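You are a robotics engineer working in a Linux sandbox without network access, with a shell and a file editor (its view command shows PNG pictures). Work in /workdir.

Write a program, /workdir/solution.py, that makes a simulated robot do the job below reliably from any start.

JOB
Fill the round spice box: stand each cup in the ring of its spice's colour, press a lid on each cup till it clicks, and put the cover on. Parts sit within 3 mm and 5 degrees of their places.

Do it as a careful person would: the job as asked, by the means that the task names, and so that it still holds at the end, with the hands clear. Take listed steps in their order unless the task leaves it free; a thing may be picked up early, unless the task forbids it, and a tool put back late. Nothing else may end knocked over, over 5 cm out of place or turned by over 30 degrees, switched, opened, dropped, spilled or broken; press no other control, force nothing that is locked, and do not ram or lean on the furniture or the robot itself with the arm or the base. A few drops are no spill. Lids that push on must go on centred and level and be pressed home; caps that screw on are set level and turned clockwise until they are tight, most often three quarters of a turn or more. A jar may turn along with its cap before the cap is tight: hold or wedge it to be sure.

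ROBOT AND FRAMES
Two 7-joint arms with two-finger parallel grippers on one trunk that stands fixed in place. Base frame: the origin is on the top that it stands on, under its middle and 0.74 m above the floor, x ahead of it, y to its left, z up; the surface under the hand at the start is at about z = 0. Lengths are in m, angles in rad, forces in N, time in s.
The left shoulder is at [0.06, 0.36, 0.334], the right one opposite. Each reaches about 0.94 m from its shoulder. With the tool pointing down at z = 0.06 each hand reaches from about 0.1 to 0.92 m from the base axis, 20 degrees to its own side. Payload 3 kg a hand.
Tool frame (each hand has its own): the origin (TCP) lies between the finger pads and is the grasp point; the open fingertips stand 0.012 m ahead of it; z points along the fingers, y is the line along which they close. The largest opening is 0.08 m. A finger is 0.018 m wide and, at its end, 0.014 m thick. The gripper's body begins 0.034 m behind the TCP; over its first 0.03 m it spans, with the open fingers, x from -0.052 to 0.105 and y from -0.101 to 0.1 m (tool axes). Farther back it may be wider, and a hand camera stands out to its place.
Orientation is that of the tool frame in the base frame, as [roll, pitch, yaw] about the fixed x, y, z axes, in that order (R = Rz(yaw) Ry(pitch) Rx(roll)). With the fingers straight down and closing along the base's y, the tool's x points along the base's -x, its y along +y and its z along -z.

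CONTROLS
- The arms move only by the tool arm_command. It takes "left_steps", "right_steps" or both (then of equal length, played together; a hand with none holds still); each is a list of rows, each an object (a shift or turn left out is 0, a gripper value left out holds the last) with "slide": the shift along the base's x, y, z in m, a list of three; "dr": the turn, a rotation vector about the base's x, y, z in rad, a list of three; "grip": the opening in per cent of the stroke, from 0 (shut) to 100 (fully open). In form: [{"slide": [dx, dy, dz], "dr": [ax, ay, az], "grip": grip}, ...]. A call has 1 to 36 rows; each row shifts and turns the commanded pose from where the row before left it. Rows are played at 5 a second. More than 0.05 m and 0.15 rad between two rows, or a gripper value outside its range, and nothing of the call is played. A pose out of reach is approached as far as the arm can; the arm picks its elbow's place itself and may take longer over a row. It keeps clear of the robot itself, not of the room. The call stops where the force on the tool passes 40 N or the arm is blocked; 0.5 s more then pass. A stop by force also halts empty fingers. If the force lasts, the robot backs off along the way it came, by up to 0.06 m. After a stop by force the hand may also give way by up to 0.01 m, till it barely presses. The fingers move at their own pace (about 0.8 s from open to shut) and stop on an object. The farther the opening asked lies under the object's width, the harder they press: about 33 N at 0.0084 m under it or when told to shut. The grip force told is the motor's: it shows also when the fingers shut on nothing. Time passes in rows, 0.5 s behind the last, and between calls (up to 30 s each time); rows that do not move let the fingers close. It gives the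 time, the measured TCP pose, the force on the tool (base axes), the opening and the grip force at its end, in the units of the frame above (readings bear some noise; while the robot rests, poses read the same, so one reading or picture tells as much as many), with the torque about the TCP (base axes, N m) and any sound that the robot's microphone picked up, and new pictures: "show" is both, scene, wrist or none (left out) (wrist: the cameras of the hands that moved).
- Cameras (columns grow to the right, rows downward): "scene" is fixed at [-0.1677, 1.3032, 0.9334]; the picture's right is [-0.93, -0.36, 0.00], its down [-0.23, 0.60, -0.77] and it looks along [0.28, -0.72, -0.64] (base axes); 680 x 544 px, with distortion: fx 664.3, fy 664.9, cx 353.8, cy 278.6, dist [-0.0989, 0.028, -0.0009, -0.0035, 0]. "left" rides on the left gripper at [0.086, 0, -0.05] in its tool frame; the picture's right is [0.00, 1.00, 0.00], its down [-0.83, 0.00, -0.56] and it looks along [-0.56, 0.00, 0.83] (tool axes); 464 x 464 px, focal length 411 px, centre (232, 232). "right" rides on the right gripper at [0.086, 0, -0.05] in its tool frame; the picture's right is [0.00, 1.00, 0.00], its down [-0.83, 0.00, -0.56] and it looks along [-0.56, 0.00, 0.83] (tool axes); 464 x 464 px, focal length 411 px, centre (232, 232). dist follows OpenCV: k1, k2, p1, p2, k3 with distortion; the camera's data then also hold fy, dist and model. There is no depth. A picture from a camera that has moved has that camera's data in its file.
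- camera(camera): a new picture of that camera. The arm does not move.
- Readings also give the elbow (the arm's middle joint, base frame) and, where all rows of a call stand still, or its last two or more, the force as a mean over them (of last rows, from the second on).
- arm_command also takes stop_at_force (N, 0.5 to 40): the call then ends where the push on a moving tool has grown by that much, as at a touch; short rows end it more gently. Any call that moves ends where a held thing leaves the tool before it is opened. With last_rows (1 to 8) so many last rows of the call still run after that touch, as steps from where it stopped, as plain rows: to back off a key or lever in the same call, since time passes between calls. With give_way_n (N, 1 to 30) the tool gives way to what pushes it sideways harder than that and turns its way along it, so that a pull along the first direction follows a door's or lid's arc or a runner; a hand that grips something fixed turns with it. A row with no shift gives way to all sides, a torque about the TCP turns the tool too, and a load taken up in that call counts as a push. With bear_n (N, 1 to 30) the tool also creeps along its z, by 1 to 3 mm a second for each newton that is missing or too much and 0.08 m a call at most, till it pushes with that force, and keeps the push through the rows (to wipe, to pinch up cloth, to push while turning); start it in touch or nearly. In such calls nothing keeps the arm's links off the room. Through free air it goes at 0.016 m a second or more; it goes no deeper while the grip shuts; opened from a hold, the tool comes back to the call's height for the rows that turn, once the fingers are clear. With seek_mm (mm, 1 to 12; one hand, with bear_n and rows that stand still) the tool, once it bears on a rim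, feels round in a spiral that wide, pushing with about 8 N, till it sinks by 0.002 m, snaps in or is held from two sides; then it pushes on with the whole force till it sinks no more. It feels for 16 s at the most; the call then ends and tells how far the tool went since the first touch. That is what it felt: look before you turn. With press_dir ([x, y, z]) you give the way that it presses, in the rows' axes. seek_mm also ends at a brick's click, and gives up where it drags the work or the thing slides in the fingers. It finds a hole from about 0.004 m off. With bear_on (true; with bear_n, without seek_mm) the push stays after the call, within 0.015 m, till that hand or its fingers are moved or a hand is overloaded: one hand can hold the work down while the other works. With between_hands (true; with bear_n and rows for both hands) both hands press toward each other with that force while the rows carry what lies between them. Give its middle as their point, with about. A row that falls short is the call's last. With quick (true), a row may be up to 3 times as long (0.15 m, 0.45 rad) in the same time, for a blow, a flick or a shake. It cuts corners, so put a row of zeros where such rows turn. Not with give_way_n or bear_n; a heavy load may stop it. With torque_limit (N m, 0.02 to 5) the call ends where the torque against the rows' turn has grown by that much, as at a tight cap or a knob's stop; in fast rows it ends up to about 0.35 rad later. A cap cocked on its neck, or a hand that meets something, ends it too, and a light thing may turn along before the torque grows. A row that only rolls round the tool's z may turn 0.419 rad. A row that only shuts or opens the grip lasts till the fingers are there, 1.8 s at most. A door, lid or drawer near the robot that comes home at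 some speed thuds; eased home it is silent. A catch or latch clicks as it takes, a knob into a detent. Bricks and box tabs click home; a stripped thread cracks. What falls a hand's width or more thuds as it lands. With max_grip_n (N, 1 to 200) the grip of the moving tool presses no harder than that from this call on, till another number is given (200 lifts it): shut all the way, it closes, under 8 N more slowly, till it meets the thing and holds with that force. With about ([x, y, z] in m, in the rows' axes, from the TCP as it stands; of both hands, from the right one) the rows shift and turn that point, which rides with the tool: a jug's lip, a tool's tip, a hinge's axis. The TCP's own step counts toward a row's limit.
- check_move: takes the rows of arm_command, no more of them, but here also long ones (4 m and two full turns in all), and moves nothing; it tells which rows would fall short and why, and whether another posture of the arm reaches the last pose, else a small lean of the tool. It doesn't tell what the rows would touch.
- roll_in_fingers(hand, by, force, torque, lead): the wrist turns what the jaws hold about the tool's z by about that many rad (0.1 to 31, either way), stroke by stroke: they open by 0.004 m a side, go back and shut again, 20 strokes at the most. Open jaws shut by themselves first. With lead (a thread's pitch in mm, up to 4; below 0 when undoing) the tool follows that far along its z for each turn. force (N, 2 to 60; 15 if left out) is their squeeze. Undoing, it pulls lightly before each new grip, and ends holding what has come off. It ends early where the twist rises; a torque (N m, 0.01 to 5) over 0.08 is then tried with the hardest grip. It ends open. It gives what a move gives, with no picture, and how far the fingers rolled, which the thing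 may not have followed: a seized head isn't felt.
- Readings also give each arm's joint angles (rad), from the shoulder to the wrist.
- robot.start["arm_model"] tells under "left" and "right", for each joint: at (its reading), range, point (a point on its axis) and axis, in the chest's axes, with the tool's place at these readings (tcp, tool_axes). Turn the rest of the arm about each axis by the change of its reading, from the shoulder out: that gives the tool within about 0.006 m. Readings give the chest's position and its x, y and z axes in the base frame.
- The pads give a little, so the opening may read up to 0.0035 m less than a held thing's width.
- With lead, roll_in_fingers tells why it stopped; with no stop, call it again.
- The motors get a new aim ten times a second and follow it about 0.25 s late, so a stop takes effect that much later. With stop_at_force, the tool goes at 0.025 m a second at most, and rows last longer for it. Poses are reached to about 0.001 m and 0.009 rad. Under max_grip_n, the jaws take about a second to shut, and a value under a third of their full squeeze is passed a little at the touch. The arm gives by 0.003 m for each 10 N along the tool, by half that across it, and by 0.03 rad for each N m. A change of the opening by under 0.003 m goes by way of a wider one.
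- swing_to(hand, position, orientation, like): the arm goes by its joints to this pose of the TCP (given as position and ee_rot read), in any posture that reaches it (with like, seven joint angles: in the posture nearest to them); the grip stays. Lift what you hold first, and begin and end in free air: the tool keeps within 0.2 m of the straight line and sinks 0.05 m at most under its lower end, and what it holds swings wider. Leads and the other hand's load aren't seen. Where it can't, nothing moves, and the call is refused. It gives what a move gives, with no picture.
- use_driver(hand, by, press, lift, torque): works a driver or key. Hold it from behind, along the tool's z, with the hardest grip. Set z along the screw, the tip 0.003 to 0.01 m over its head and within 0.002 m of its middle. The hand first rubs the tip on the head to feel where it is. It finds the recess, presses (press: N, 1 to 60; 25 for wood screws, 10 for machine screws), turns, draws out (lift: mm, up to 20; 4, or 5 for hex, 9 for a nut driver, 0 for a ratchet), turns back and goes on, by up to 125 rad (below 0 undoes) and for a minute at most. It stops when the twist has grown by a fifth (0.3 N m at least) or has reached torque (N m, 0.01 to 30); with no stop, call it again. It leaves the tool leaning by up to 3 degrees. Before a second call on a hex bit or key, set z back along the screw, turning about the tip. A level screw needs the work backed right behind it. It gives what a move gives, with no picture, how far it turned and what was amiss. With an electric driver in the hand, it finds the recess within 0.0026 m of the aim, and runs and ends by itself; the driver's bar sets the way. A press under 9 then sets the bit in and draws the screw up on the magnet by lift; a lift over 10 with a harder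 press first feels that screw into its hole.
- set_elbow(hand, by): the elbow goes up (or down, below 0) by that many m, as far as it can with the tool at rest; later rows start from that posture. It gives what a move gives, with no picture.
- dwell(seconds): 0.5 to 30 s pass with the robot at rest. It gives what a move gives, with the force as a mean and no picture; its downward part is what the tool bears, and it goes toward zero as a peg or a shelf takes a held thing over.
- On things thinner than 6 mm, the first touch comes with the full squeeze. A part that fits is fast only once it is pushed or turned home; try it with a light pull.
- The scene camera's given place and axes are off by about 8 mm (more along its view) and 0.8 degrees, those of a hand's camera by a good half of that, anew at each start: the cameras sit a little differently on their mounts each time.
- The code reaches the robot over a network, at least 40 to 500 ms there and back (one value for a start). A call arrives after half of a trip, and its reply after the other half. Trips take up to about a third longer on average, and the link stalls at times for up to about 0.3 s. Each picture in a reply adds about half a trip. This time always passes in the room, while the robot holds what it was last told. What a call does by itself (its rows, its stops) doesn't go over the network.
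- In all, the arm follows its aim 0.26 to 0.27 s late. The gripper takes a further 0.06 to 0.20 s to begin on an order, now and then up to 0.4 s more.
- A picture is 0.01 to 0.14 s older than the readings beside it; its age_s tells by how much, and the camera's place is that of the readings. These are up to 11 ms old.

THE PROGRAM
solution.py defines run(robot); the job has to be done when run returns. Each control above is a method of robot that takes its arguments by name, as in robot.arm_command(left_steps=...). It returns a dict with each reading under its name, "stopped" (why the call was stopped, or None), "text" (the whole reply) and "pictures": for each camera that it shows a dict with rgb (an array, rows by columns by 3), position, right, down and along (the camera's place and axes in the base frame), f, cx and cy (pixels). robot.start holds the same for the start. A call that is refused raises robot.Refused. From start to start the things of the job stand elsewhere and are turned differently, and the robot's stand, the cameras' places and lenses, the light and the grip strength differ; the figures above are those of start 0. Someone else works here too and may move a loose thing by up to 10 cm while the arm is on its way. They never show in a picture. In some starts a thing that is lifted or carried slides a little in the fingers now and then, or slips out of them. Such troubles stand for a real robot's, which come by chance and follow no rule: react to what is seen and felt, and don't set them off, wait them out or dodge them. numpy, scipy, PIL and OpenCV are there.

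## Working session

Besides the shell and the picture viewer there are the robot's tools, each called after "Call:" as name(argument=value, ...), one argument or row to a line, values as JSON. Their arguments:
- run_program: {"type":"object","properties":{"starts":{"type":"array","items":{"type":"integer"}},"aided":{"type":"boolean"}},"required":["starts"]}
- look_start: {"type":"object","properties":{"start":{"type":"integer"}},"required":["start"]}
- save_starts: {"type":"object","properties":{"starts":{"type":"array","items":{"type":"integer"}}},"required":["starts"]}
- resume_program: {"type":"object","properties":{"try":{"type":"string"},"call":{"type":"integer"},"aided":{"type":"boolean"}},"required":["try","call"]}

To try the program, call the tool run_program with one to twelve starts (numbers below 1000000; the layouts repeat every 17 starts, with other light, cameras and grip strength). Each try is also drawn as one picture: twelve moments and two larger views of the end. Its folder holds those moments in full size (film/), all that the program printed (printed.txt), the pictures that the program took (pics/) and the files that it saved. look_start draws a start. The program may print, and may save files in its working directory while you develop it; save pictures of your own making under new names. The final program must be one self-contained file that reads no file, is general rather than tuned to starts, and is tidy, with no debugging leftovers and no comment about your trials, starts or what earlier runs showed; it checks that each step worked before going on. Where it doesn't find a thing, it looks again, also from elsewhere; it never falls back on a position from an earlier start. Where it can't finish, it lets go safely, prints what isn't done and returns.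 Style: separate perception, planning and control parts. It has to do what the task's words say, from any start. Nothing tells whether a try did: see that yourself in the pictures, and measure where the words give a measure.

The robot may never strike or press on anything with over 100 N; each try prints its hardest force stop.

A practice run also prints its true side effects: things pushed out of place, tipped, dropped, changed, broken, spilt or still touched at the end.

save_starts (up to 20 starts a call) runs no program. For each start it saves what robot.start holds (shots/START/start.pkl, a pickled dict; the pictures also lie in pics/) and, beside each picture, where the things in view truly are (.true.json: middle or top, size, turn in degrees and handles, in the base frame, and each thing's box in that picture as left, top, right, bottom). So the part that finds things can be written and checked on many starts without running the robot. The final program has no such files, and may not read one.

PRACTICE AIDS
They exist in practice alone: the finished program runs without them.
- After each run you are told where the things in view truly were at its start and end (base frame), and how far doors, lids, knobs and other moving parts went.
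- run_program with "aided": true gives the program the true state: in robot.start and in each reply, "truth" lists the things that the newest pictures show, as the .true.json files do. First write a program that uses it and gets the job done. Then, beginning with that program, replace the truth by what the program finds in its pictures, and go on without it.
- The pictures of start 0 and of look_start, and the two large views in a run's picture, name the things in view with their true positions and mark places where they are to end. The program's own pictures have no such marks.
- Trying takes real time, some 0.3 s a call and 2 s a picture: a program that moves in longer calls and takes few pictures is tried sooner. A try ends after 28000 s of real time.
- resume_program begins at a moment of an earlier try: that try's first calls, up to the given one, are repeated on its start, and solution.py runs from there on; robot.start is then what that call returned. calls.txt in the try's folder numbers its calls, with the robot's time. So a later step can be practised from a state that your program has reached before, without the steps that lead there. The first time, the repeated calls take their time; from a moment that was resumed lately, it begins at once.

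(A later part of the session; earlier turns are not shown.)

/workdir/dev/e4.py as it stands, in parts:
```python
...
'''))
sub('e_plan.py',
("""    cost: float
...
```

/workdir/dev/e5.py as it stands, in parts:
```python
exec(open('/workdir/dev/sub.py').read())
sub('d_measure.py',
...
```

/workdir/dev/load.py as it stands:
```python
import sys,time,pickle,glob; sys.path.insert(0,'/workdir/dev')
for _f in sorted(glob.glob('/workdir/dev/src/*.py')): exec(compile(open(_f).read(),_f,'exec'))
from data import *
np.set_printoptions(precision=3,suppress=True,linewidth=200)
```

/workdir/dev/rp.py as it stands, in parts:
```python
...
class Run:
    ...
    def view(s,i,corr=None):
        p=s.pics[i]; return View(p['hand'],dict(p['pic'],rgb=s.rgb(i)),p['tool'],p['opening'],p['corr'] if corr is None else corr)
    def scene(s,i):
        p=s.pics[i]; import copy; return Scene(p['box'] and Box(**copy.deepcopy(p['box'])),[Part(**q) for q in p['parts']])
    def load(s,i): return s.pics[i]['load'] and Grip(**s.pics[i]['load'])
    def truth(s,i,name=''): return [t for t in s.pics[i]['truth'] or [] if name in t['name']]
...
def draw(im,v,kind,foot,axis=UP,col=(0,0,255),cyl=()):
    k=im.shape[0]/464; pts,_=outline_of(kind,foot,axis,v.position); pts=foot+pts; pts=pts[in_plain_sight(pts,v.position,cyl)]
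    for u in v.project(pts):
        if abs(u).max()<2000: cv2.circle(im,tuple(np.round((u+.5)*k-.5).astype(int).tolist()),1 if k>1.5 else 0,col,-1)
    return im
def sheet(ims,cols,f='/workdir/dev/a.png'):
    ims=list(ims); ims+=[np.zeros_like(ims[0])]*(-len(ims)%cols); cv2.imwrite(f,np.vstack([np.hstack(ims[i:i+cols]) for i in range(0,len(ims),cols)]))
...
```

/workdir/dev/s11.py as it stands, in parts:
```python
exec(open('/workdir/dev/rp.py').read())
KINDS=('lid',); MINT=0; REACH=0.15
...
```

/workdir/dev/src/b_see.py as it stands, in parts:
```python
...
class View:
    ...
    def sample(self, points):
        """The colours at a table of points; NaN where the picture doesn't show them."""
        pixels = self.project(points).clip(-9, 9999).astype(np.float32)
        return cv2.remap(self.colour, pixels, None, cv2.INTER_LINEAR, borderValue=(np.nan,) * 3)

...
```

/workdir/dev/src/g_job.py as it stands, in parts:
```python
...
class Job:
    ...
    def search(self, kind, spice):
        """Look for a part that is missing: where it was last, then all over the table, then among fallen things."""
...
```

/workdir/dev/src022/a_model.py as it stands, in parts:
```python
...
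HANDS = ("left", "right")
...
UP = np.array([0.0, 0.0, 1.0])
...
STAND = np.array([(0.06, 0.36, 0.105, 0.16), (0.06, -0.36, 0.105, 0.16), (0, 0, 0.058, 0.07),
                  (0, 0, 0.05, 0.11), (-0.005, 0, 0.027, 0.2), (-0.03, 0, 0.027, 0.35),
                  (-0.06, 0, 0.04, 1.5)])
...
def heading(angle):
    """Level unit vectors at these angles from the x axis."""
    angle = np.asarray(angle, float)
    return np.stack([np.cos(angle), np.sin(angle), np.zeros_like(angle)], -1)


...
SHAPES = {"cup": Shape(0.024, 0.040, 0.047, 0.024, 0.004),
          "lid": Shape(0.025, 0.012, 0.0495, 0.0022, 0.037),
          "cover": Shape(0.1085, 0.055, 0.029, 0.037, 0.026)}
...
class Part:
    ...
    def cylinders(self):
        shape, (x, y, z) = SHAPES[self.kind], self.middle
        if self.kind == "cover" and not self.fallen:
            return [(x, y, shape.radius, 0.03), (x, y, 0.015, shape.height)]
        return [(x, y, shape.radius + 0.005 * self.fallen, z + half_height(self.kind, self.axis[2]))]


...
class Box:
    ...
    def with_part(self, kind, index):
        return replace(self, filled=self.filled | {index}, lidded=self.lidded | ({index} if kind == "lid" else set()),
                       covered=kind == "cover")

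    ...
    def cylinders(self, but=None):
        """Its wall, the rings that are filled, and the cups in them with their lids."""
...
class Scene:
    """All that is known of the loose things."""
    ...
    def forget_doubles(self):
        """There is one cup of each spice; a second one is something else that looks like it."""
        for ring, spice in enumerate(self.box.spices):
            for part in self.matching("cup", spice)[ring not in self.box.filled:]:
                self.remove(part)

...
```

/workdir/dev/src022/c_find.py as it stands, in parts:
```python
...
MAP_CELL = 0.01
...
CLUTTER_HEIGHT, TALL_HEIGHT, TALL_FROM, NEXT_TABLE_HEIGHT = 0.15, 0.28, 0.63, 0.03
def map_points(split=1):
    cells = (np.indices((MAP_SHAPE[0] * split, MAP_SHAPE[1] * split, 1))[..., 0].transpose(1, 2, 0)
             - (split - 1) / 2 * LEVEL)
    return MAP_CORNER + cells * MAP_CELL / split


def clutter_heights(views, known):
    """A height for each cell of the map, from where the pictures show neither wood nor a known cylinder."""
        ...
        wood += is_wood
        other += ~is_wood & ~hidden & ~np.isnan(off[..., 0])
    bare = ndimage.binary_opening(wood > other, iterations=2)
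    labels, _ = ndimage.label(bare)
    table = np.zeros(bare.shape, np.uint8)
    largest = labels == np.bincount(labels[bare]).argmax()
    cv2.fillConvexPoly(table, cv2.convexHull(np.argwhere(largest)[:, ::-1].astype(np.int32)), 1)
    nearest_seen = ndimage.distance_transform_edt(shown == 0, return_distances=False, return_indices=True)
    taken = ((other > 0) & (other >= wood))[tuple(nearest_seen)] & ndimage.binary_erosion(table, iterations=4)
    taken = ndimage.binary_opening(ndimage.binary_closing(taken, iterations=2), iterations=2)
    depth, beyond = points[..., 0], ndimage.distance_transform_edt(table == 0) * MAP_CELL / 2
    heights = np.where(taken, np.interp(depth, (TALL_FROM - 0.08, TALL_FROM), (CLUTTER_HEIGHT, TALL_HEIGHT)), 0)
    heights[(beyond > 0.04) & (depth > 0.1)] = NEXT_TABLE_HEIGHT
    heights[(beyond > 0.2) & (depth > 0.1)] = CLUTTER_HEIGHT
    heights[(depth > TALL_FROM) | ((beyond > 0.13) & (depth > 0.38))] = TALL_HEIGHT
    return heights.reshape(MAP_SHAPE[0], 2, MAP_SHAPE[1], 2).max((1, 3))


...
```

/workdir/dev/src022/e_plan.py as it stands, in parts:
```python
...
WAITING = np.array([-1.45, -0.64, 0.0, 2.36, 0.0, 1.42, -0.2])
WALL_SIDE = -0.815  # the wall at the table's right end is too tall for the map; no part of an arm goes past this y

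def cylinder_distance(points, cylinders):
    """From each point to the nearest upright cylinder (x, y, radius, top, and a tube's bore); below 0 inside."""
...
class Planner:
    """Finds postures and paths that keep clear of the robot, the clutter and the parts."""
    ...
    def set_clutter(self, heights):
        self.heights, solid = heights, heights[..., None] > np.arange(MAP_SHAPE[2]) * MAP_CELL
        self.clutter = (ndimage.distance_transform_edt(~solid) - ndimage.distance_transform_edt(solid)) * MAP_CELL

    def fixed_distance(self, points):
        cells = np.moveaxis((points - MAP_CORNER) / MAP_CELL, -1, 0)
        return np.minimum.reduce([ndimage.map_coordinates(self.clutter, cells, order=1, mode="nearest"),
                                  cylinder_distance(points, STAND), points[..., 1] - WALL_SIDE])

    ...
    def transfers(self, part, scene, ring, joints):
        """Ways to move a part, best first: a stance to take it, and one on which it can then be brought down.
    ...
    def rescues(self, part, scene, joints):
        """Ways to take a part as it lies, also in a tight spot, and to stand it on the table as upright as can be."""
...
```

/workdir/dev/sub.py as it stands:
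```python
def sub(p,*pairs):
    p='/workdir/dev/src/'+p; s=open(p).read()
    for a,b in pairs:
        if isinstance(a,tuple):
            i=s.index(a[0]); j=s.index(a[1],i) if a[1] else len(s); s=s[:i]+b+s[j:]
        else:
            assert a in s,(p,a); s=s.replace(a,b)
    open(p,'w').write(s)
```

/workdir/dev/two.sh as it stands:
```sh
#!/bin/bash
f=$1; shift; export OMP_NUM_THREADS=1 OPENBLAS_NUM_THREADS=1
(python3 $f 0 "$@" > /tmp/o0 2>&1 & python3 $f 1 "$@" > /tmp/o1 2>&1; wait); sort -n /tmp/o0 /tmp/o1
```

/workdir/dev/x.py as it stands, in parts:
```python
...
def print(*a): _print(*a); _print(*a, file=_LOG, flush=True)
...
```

```bash
cd /workdir/dev; cat > m1.py <<'EOF'
exec(open('/workdir/dev/rp.py').read())
import re,os
# clutter maps of run 023 as pictures
ims=[]
for s in (30,20,22,29,23,27):
    R=Run(f'023_start{s}/'); S=R.scene(24); V=[R.view(i,R.pics[24]['corr'] if R.pics[i]['hand']==R.pics[24]['hand'] else next(p['corr'] for p in R.pics[24:] if p['hand']==R.pics[i]['hand'])) for i in range(12)]
    H=clutter_heights(V,S.cylinders()+list(STAND)); P=map_points(2)
    cols=np.array([np.exp(v.sample(P))-8 for v in V]); d=np.array([np.linalg.norm((P-v.position)[...,:2],axis=2) for v in V]); d[np.isnan(cols[...,0])]=9
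    im=np.nan_to_num(np.take_along_axis(cols,d.argmin(0)[None,...,None],0)[0])[...,::-1]*1.6
    im=np.ascontiguousarray(im.clip(0,255).astype(np.uint8)); H2=H.repeat(2,0).repeat(2,1)
    for lv,c in((0.02,(255,200,0)),(0.1,(0,255,0)),(0.27,(0,0,255))):
        cs,_=cv2.findContours((H2>lv).astype(np.uint8),cv2.RETR_LIST,cv2.CHAIN_APPROX_NONE); cv2.drawContours(im,cs,-1,c,1)
    ims.append(cv2.resize(im[40:240][::-1,::-1],None,fx=1.6,fy=1.6))
sheet(ims,2)
EOF
python3 m1.py 2>&1 | tail -5
```

```text
(no output)
```

View /workdir/dev/a.png

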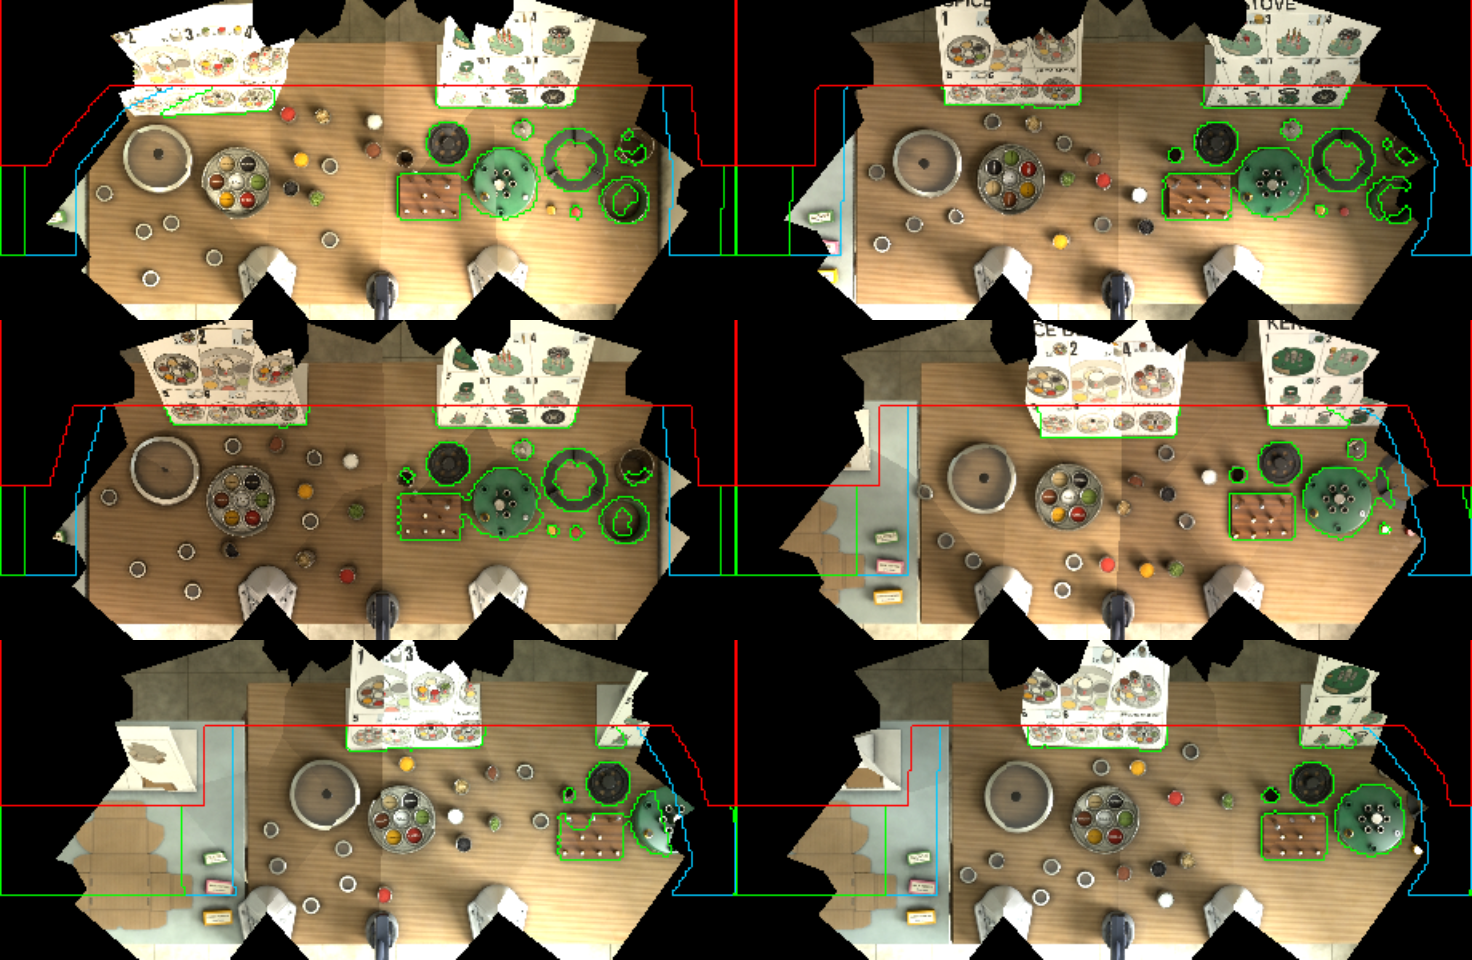

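```bash
cd /workdir/dev; sed -n 209,213p ../runs/023_start27/notes.txt | cut -c1-250; cat > m2.py <<'EOF'
exec(open('/workdir/dev/rp.py').read())
R=Run('023_start27/'); ims=[]
for i in (168,169,170,174,186):
    ims.append(draw(R.im(i,.7),R.view(i),'lid',np.array([.095,.237,0])))
R=Run('023_start31/'); i=52; ims.append(R.im(i,.7)); print([(p.kind,p.spice,p.foot,round(p.trust,2)) for p in R.scene(53).parts if p.kind=='cup'], [ (t['name'],t['centre'],t['tilt']) for t in R.truth(52,'cinnamon')])
print([(p.kind,p.spice,p.foot,round(p.trust,2)) for p in R.scene(65).parts if p.kind=='cup'])
sheet(ims,3,'/workdir/dev/b.png')
EOF
python3 m2.py
```

```text
  1597.9 #772 p166 worked [-0.24  0.11  0.5 ] [-0.5 -0.1  0.4]
  1599.0 #773 p166 pushed [-0.24  0.11  0.5 ] 1 [ 0.1 -0.3 -0.3] True
  1607.0 #778 p167 seated fix(0.3906,0.0084 s0.63 v1.00) [-0.09 -0.68  0.  ] 0.28
  1607.0 #778 p167 take  lid(0.095,0.236 t13.5) [right lean -0.55 yaw 1.96 at [0.095, 0.236, 0.0] c0.8 m0.31] [right lean -0.55 yaw 3.40 at [0.16, 0.14, 0.0] c0.6 m0.95]
  1627.5 #787 p168 place fix(0.0949,0.2368 s0.76 v1.00) [0.36 0.8  0.  ]
[('cup', 'turmeric', array([ 0.18 , -0.206,  0.   ]), 3.02)] [('cinnamon cup', [0.307, 0.295, 0.033], 38)]
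[('cup', 'turmeric', array([ 0.179, -0.208,  0.   ]), 5.33), ('cup', 'cinnamon', array([ 0.246, -0.79 ,  0.   ]), 0.47)]
```

View /workdir/dev/b.png

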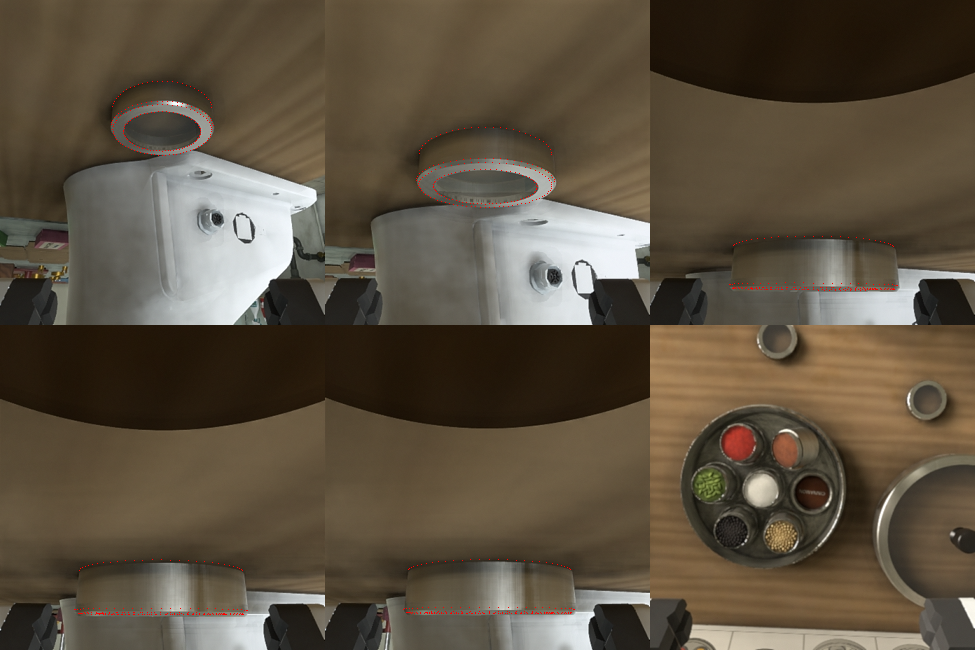

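```bash
cd /workdir/dev; cat > m3.py <<'EOF'
exec(open('/workdir/dev/rp.py').read())
import re,os
for d in sorted(glob.glob('/workdir/runs/01[789]_*')+glob.glob('/workdir/runs/02[23]_*')):
    if not os.path.exists(d+'/notes.txt'): continue
    L=open(d+'/notes.txt').read().split('\n'); out=[]
    for k,l in enumerate(L):
        if "isn't where" in l or 'met something on the way down' in l and 'fingers' in l or "aren't placed" in l:
            tk=[x for x in L[:k] if ' take ' in x][-1]; m=re.search(r'take (\w*) (\w+)\(([-.\d]+),([-.\d]+)',tk); a=np.array([float(m[3]),float(m[4])])
            c=[np.array([float(x[2]),float(x[3])]) for y in L[k:k+4] if 'looked' in y or ' take ' in y for x in re.findall(r'(\w*) (\w+)\(([-.\d]+),([-.\d]+)',y) if x[:2]==(m[1],m[2])]
            if c:
                b=min(c,key=lambda b:np.linalg.norm(b-a))
                if np.linalg.norm(b-a)>.008: out.append(f"{m[2]} {a}->{b} d={np.linalg.norm(b-a):.3f} t={tk.split()[0]}")
    if out: print(os.path.basename(d),*out)
EOF
python3 m3.py
```

```text
019_start12 cup [ 0.304 -0.02 ]->[ 0.224 -0.015] d=0.080 t=367.7
019_start16 lid [0.197 0.453]->[0.249 0.4  ] d=0.074 t=750.0
019_start4 cup [0.105 0.002]->[ 0.112 -0.082] d=0.084 t=277.4
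019_start6 cup [ 0.347 -0.232]->[ 0.353 -0.283] d=0.051 t=172.6
019_start9 cup [0.377 0.035]->[0.383 0.11 ] d=0.075 t=262.4
022_start1 cup [ 0.378 -0.156]->[ 0.476 -0.162] d=0.098 t=1033.2
022_start11 cup [ 0.307 -0.209]->[ 0.315 -0.257] d=0.049 t=1386.7
022_start4 lid [ 0.305 -0.102]->[ 0.351 -0.069] d=0.057 t=764.6
022_start5 cup [0.178 0.484]->[0.191 0.559] d=0.076 t=713.5
022_start6 cup [ 0.434 -0.248]->[ 0.385 -0.237] d=0.050 t=257.9
023_start23 cup [ 0.434 -0.248]->[ 0.34  -0.242] d=0.094 t=266.6
023_start24 cup [ 0.18 -0.07]->[ 0.147 -0.147] d=0.084 t=797.1
023_start25 cup [0.171 0.12 ]->[ 0.203 -0.228] d=0.349 t=251.1
023_start27 cup [ 0.496 -0.065]->[ 0.444 -0.097] d=0.061 t=290.5
023_start30 cup [0.53  0.289]->[0.604 0.261] d=0.079 t=247.0
```

```bash
cd /workdir/dev; cp -r src src023; cat > /tmp/ed.py <<'EOF'
exec(open('/workdir/dev/sub.py').read())
sub('c_find.py',
('''    heights[(depth > TALL_FROM) | ((beyond > 0.13) & (depth > 0.38))] = TALL_HEIGHT
''','''    doubtful = ndimage.binary_opening(other > 0, iterations=2) | (shown == 0) | (beyond > 0) | taken
    heights[(doubtful & (depth > TALL_FROM)) | ((beyond > 0.13) & (depth > 0.38))] = TALL_HEIGHT
'''))
sub('e_plan.py',
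('''WALL_SIDE = -0.815  # the wall at the table's right end is too tall for the map; no part of an arm goes past this y''',
 '''WALL_BACK, WALL_SIDE = 0.76, -0.815  # walls are too tall for the map; no part of an arm goes past this x and this y'''),
('points[..., 1] - WALL_SIDE])','WALL_BACK - points[..., 0], points[..., 1] - WALL_SIDE])'))
EOF
python3 /tmp/ed.py; python3 m1.py
cat > m4.py <<'EOF'
exec(open('/workdir/dev/rp.py').read())
import os
out={}
for d in sorted(glob.glob('/workdir/runs/01[789]_*')+glob.glob('/workdir/runs/02[23]_*'))[::-1]:
    s=int(d.split('start')[1])%17
    if s in out or not os.path.exists(d+'/spy.pkl'): continue
    R=Run(os.path.basename(d)+'/'); i=next(i for i,p in enumerate(R.pics) if p['corr'].any())
    corr={h:next((p['corr'] for p in R.pics[i:] if p['hand']==h),np.zeros(6)) for h in HANDS}
    out[s]=([dict(p,truth=None,corr=corr[p['hand']]) for p in R.pics[:12]],dict(R.pics[i],truth=None))
pickle.dump(out,open('surveys.pkl','wb')); print(sorted(out))
EOF
python3 m4.py
```

```text
[0, 1, 2, 3, 4, 5, 6, 7, 8, 9, 10, 11, 12, 13, 14, 15, 16]
```

View /workdir/dev/a.png

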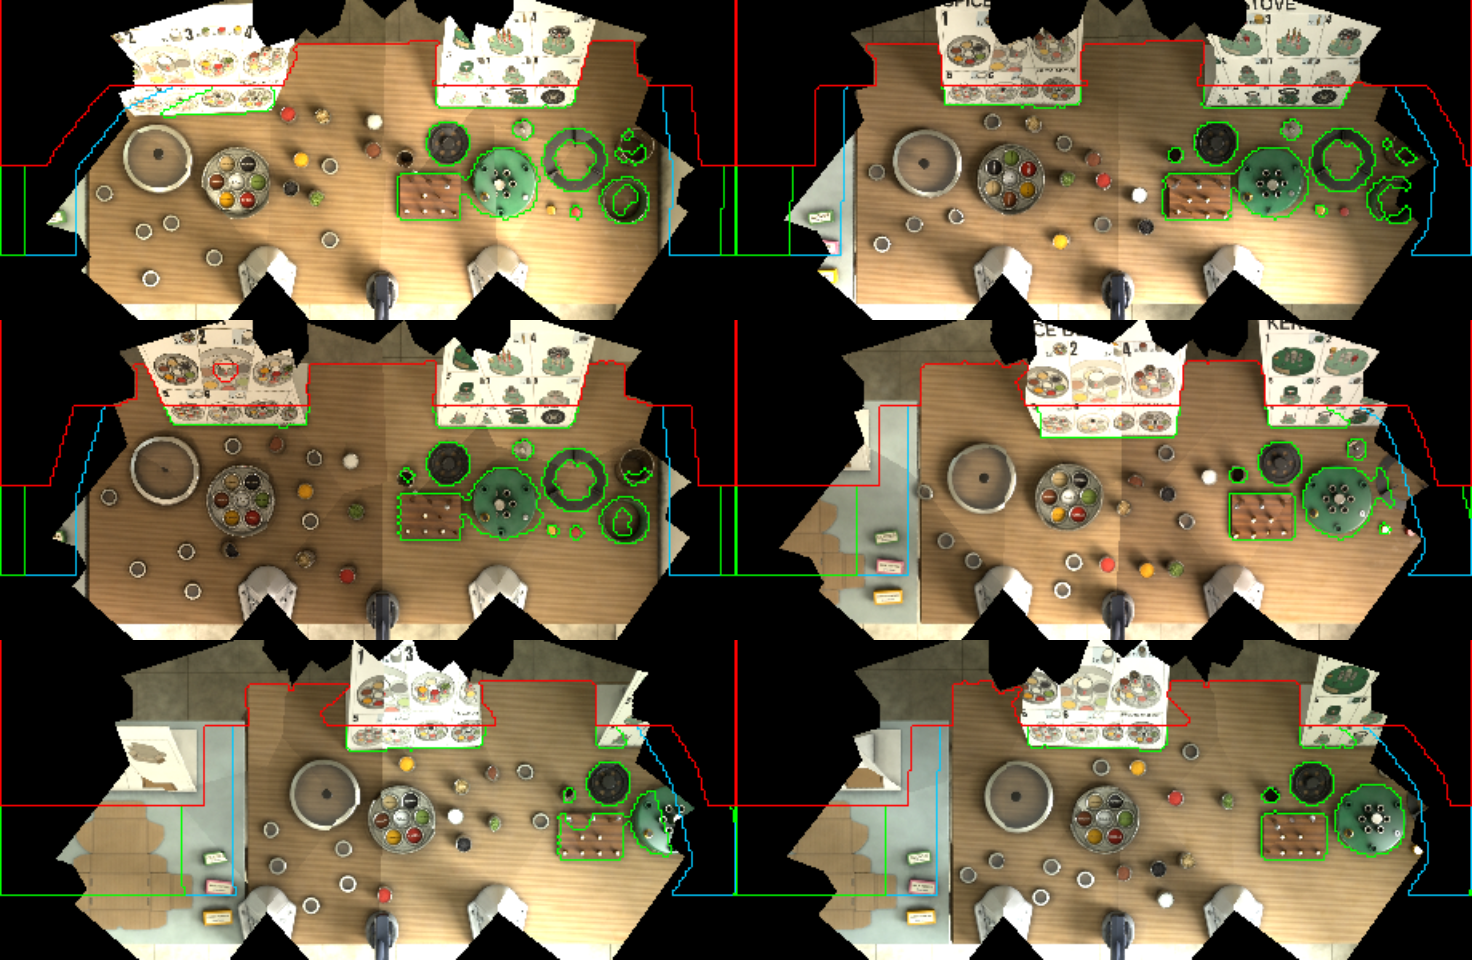

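```bash
cd /workdir/dev; cat > /tmp/ed.py <<'EOF'
exec(open('/workdir/dev/sub.py').read())
sub('c_find.py',
(('    taken = ((other > 0) & (other >= wood))','    heights = np.where(taken'),'''    depth, beyond = points[..., 0], ndimage.distance_transform_edt(table == 0) * MAP_CELL / 2
    taken = ((other > 0) & (other >= wood))[tuple(nearest_seen)]
    taken &= ndimage.binary_erosion(table, iterations=4) | (depth > TALL_FROM - 0.09)
    taken = ndimage.binary_opening(ndimage.binary_closing(taken, iterations=2), iterations=2)
'''),
(('    heights[(beyond > 0.04)','    return heights.reshape'),'''    heights[(beyond > 0.04) & (depth > 0.1) & ~taken] = NEXT_TABLE_HEIGHT
    heights[(beyond > 0.2) & (depth > 0.1)] = CLUTTER_HEIGHT
    doubtful = ndimage.binary_fill_holes(ndimage.binary_opening(other > 0, iterations=2) | (shown == 0) | (beyond > 0) | taken
                                         ) if False else ndimage.binary_opening(other > 0, iterations=2) | ~largest | taken
    heights[(doubtful & (depth > TALL_FROM)) | ((beyond > 0.13) & (depth > 0.38))] = TALL_HEIGHT
'''))
sub('c_find.py',(('    doubtful = ndimage.binary_fill_holes','    heights[(doubtful'),'''    doubtful = ndimage.binary_opening(other > 0, iterations=2) | ~largest | taken
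'''))
EOF
python3 /tmp/ed.py; sed -n '/^def clutter_heights/,/^def new_spots/p' src/c_find.py | tail -22
cat > m5.py <<'EOF'
exec(open('/workdir/dev/rp.py').read())
N=14; KINDS=('cup','lid','cover'); SEED=0
for a in sys.argv[2:]: exec(a)
def layouts():
    for s,(pics,last) in sorted(pickle.load(open('/workdir/dev/surveys.pkl','rb')).items()):
        R=Run.__new__(Run); R.pics=pics+[last]; S=R.scene(12); S.forget_doubles(); S.parts=[p for p in S.parts if p.trust>.7]
        yield s,S,lambda:clutter_heights([R.view(i) for i in range(12)],S.cylinders()+list(STAND))
def staged(S,part,rng):
    """the scene at the last turn that this part gets"""
    order=list(SHAPES); k=order.index(part.kind); box=S.box; ring=box.spices.index(part.spice) if part.spice else 0 if k==2 else int(rng.integers(7))
    for kind in order[:min(k+1,2)]:
        for r in range(7):
            if (kind,r)!=(part.kind,ring): box=box.with_part(kind,r)
    return Scene(box,[p for p in S.parts if order.index(p.kind)>k]+[part]),ring
if sys.argv[1:]:
  bad=[]; n=0
  for s,S,H in layouts():
    if s%2!=int(sys.argv[1]): continue
    P=Planner(); P.set_clutter(H()); rng=np.random.default_rng(s+100*SEED); J={h:WAITING for h in HANDS}; done=0
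    while done<N:
        part=rng.choice([p for p in S.parts if p.kind in KINDS]); r=SHAPES[part.kind].radius
        foot=part.foot+rng.uniform(.05,.1)*heading(rng.uniform(0,6.3)); new=replace(part,foot=foot)
        ring_pts=foot+(r+.002)*heading(np.arange(16)*np.pi/8)+.005*UP
        if cylinder_distance(foot[None],S.cylinders(but=part))[0]<r+.004 or P.fixed_distance(ring_pts).min()<0 or foot[0]<-.02: continue
        done+=1; n+=1; S2,ring=staged(S,new,rng)
        if next(chain(P.transfers(new,S2,ring,J),P.rescues(new,S2,J)),None) is None:
            bad.append((s,new)); print(s,part.kind,part.foot[:2],'->',foot[:2],'fixed gap',round(P.fixed_distance(ring_pts).min()+.002,3),'part gap',round(cylinder_distance(foot[None],S2.cylinders(but=new))[0]-r,3),flush=True)
  print(99,'total',n,'bad',len(bad)); pickle.dump([(s,vars(p)) for s,p in bad],open(f'/tmp/bad{sys.argv[1]}.pkl','wb'))
EOF
time timeout 570 ./two.sh m5.py "N=14"
```

```text
        shown += ~np.isnan(off[..., 0])
        wood += is_wood
        other += ~is_wood & ~hidden & ~np.isnan(off[..., 0])
    bare = ndimage.binary_opening(wood > other, iterations=2)
    labels, _ = ndimage.label(bare)
    table = np.zeros(bare.shape, np.uint8)
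    largest = labels == np.bincount(labels[bare]).argmax()
    cv2.fillConvexPoly(table, cv2.convexHull(np.argwhere(largest)[:, ::-1].astype(np.int32)), 1)
    nearest_seen = ndimage.distance_transform_edt(shown == 0, return_distances=False, return_indices=True)
    depth, beyond = points[..., 0], ndimage.distance_transform_edt(table == 0) * MAP_CELL / 2
    taken = ((other > 0) & (other >= wood))[tuple(nearest_seen)]
    taken &= ndimage.binary_erosion(table, iterations=4) | (depth > TALL_FROM - 0.09)
    taken = ndimage.binary_opening(ndimage.binary_closing(taken, iterations=2), iterations=2)
    heights = np.where(taken, np.interp(depth, (TALL_FROM - 0.08, TALL_FROM), (CLUTTER_HEIGHT, TALL_HEIGHT)), 0)
    heights[(beyond > 0.04) & (depth > 0.1) & ~taken] = NEXT_TABLE_HEIGHT
    heights[(beyond > 0.2) & (depth > 0.1)] = CLUTTER_HEIGHT
    doubtful = ndimage.binary_opening(other > 0, iterations=2) | ~largest | taken
    heights[(doubtful & (depth > TALL_FROM)) | ((beyond > 0.13) & (depth > 0.38))] = TALL_HEIGHT
    return heights.reshape(MAP_SHAPE[0], 2, MAP_SHAPE[1], 2).max((1, 3))


def new_spots(heights, before):
5 lid [0.501 0.468] -> [0.507 0.543] fixed gap 0.026 part gap 0.068
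7 lid [0.145 0.477] -> [0.198 0.423] fixed gap 0.022 part gap 0.014
99 total 112 bad 2
99 total 126 bad 0
real	8m25.281s
user	14m27.896s
sys	0m3.178s
```

```bash
cd /workdir/dev; sed -n 96,135p ../runs/023_start25/notes.txt | grep -v "place fix\|at grasp" | cut -c1-220; echo; grep -n -A75 "^INJECT lid 1" ../runs/023_start29/notes.txt | grep -v "place fix\|at grasp\|looked\|new spots" | cut -c1-200 | head -52
```

```text
turmeric cup: it has left the fingers
   662.2 #355 p77 looked
   662.2 #355 p77 take turmeric cup(0.277,-0.184 t0.9) [left lean 0.00 yaw 4.32 at [0.277, -0.184, 0.0] c0.2 m0.99] [left lean 0.00 yaw 6.02 at [0.28, -0.028, 0.004] c0.3 m0.49]
   693.2 #372 p80 closed 0.0469
   695.4 #373 p80 STOPPED arm_command stopped in row 7 (left hand): the held thing left the tool; the commanded pose is now the measured one
turmeric cup: it has left the fingers
   707.7 #380 p81 looked cardamom cup(0.334,-0.304 t8.1)  lid(0.168,-0.230 t8.7) turmeric cup(0.281,-0.191 t0.9)
   707.7 #380 p81 take turmeric cup(0.281,-0.191 t0.9) [left lean 0.00 yaw 4.32 at [0.281, -0.191, 0.0] c0.2 m1.02] [left lean 0.00 yaw 6.02 at [0.28, -0.028, 0.004] c0.3 m0.49]
   735.5 #397 p84 closed 0.0471
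   740.2 #399 p84 STOPPED swing_to stopped (left hand): the held thing left the tool; the commanded pose is now the measured one
turmeric cup: it has left the fingers
   752.4 #405 p85 looked
   803.2 #445 p97 new spots
   839.3 #457 p101 fallen? turmeric cup(0.327,-0.138 t0.6) [ 0.34 -0.12  0.03] [0.42 0.86 0.29] 0.5955468620556075
   839.3 #457 p101 truth [([0.335, -0.12, 0.032], 73)] box [ 0.33 -0.06  0.  ]
   839.3 #457 p101 take turmeric cup(0.327,-0.138 t99.0) [right lean 0.45 yaw 1.18 at [0.336, -0.118, 0.004] c0.4 m0.52] [right lean -0.50 yaw 4.06 at [0.16, 0.02, 0.0] c0.2 m0.66]
   881.3 #464 p101 closed 0.0473
   914.4 #480 p103 looked  lid(0.168,0.134 t10.6)  lid(0.129,-0.084 t13.9) turmeric cup(0.163,0.022 t0.8)
   914.4 #480 p103 take turmeric cup(0.163,0.022 t0.8) [left lean 0.30 yaw 5.63 at [0.163, 0.022, 0.0] c0.1 m0.37] [left lean 0.30 yaw 6.02 at [0.28, -0.029, 0.004] c0.9 m0.65]
   933.1 #493 p106 closed 0.0471
   937.6 #497 p107 held [0. 0. 0.] 0.0 0.68
   937.6 #497 p107 seat fix(0.2804,-0.0286 s0.68 v0.70) [ 0.09 -0.09  0.  ]
   937.6 #497 p107 box [0.87 0.01 0.  ]
   943.5 #500 p107 entry [ 0.06 -0.16 16.61]
   946.6 #501 p107 pushed [0.01 0.25 0.3 ] 0 [ 0.7  0.6 -0.3] True
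   952.5 #505 p108 seated fix(0.2805,-0.0288 s0.60 v0.89) [ 0.19 -0.28  0.  ] 0
   952.5 #505 p108 take chilli cup(0.490,-0.183 t9.6) [left lean 0.00 yaw 0.00 at [0.49, -0.183, 0.0] c0.1 m0.88] [left lean 0.00 yaw 7.07 at [0.28, -0.092, 0.004] c0.4 m0.44]

142:INJECT lid 1 still
143-lid: it has left the fingers
146-  1148.2 #602 p135 fallen?  lid(0.303,0.178 t0.5) [0.31 0.17 0.04] [ 0.76 -0.46  0.46] 0.535455970888554
147-  1148.2 #602 p135 truth [([0.343, 0.153, 0.043], 0), ([0.308, 0.175, 0.037], 63)] box [0.34 0.15 0.  ]
148-  1148.2 #602 p135 take  lid(0.303,0.178 t99.0) [right lean 0.15 yaw 1.18 at [0.299, 0.18, 0.05] c0.6 m1.11] [right lean 0.00 yaw 5.89 at [0.16, 0.08, 0.0] c0.2 m0.44]
150-  1199.8 #612 p135 closed 0.013
151-  1200.9 #613 p135 STOPPED arm_command stopped in row 3 (right hand): the held thing left the tool; the commanded pose is now the measured one
152-lid: it has left the fingers
155-  1308.3 #675 p152 fallen?  lid(0.303,0.178 t0.5) [0.31 0.18 0.04] [ 0.74 -0.39  0.55] 0.5403303937184653
156-  1308.3 #675 p152 truth [([0.343, 0.152, 0.043], 0), ([0.307, 0.176, 0.037], 58)] box [0.34 0.15 0.  ]
157-  1308.3 #675 p152 take  lid(0.303,0.178 t99.0) [right lean 0.15 yaw 1.18 at [0.297, 0.182, 0.048] c0.6 m1.11] [right lean 0.00 yaw 5.89 at [0.16, 0.08, 0.0] c0.2 m0.44]
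159-  1359.0 #686 p152 closed 0.0128
160-  1360.2 #687 p152 STOPPED arm_command stopped in row 4 (right hand): the held thing left the tool; the commanded pose is now the measured one
161-lid: it has left the fingers
164-  1467.5 #750 p169 fallen?  lid(0.305,0.185 t0.5) [0.31 0.18 0.03] [ 0.9  -0.    0.44] 0.48963331677845107
165-  1467.5 #750 p169 truth [([0.342, 0.152, 0.043], 0), ([0.31, 0.185, 0.033], 64)] box [0.34 0.15 0.  ]
166-  1467.5 #750 p169 take  lid(0.305,0.185 t99.0) [right lean 0.00 yaw 1.70 at [0.3, 0.185, 0.046] c0.6 m1.00] [right lean 0.00 yaw 5.89 at [0.16, 0.08, 0.0] c0.3 m0.44]
168-  1518.9 #760 p169 closed 0.0132
169-  1520.2 #761 p169 STOPPED arm_command stopped in row 4 (right hand): the held thing left the tool; the commanded pose is now the measured one
170-lid: it has left the fingers
173-  1627.0 #824 p186 fallen?  lid(0.303,0.184 t0.5) [0.31 0.18 0.03] [0.86 0.07 0.5 ] 0.48130544060814556
174-  1627.0 #824 p186 truth [([0.34, 0.151, 0.043], 0), ([0.307, 0.184, 0.034], 61)] box [0.34 0.15 0.  ]
175-  1627.0 #824 p186 take  lid(0.303,0.184 t99.0) [right lean 0.60 yaw 6.15 at [0.308, 0.184, 0.036] c1.2 m0.97] [right lean -0.44 yaw 5.24 at [0.16, 0.08, 0.0] c0.4 m0.31]
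177-  1675.8 #833 p186 closed 0.0
178-lid: the fingers didn't close on it
181-  1781.8 #896 p203 fallen?  lid(0.298,0.196 t0.6) [0.3  0.2  0.04] [0.66 0.51 0.55] 0.5546611915085787
182-  1781.8 #896 p203 truth [([0.339, 0.151, 0.043], 0), ([0.302, 0.199, 0.036], 56)] box [0.34 0.15 0.  ]
183-  1781.8 #896 p203 take  lid(0.298,0.196 t99.0) [right lean 0.00 yaw 2.09 at [0.292, 0.191, 0.048] c0.5 m1.01] [right lean 0.00 yaw 5.89 at [0.16, 0.08, 0.0] c0.3 m0.44]
185-  1833.5 #906 p203 closed 0.0137
186-  1834.7 #907 p203 STOPPED arm_command stopped in row 4 (right hand): the held thing left the tool; the commanded pose is now the measured one
187-lid: it has left the fingers
190-  1934.3 #968 p220 fallen?  lid(0.299,0.193 t0.5) [0.3  0.2  0.04] [0.71 0.43 0.55] 0.5211680125841903
191-  1934.3 #968 p220 truth [([0.339, 0.151, 0.043], 0), ([0.302, 0.195, 0.037], 56)] box [0.34 0.15 0.  ]
192-  1934.3 #968 p220 take  lid(0.299,0.193 t99.0) [right lean 0.00 yaw 1.96 at [0.292, 0.189, 0.048] c0.5 m1.00] [right lean 0.00 yaw 5.89 at [0.16, 0.08, 0.0] c0.3 m0.44]
194-  1985.7 #978 p220 closed 0.0136
195-  1986.9 #979 p220 STOPPED arm_command stopped in row 4 (right hand): the held thing left the tool; the commanded pose is now the measured one
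196-lid: it has left the fingers
199-  2090.5 #1041 p237 fallen?  lid(0.297,0.190 t0.5) [0.3  0.19 0.04] [0.73 0.43 0.53] 0.518651664901583
200-  2090.5 #1041 p237 truth [([0.337, 0.15, 0.043], 0), ([0.301, 0.192, 0.037], 58)] box [0.34 0.15 0.  ]
201-  2090.5 #1041 p237 take  lid(0.297,0.190 t99.0) [right lean 0.00 yaw 1.96 at [0.291, 0.186, 0.048] c0.5 m1.01] [right lean 0.00 yaw 6.15 at [0.16, 0.06, 0.0] c0.1 m0.57]
203-  2143.5 #1053 p237 closed 0.0137
205-  2176.2 #1070 p239 take  lid(0.479,-0.149 t32.2) [right lean -0.15 yaw 0.00 at [0.479, -0.149, 0.0] c0.6 m0.51] [right lean -0.15 yaw 6.82 at [0.283, 0.118, 0.037] c1.2 m0.68]
210-  2203.6 #1088 p242 closed 0.0493
211-  2209.2 #1092 p243 held [0. 0. 0.] 0.0 0.68
212-  2209.2 #1092 p243 seat fix(0.2793,0.1129 s0.70 v0.92) [ 0.   -1.19  0.  ]
213-  2209.2 #1092 p243 box [-4.14 -5.34  0.  ]
214-  2214.8 #1093 p243 entry [ 0.38  0.05 11.5 ]
215-  2217.4 #1094 p243 pushed [-0.12  0.25  0.1 ] 1 [-0.1  0.1 -1.3] True
216-  2224.9 #1099 p244 seated fix(0.2792,0.1132 s0.64 v1.00) [-0.08 -0.88  0.  ] 0.28
217-  2224.9 #1099 p244 take  lid(0.354,0.604 t30.5) [left lean 0.15 yaw 1.44 at [0.354, 0.604, 0.0] c0.1 m0.39] [left lean 0.15 yaw 5.83 at [0.337, 0.085, 0.037] c1.6 m0.39]
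```

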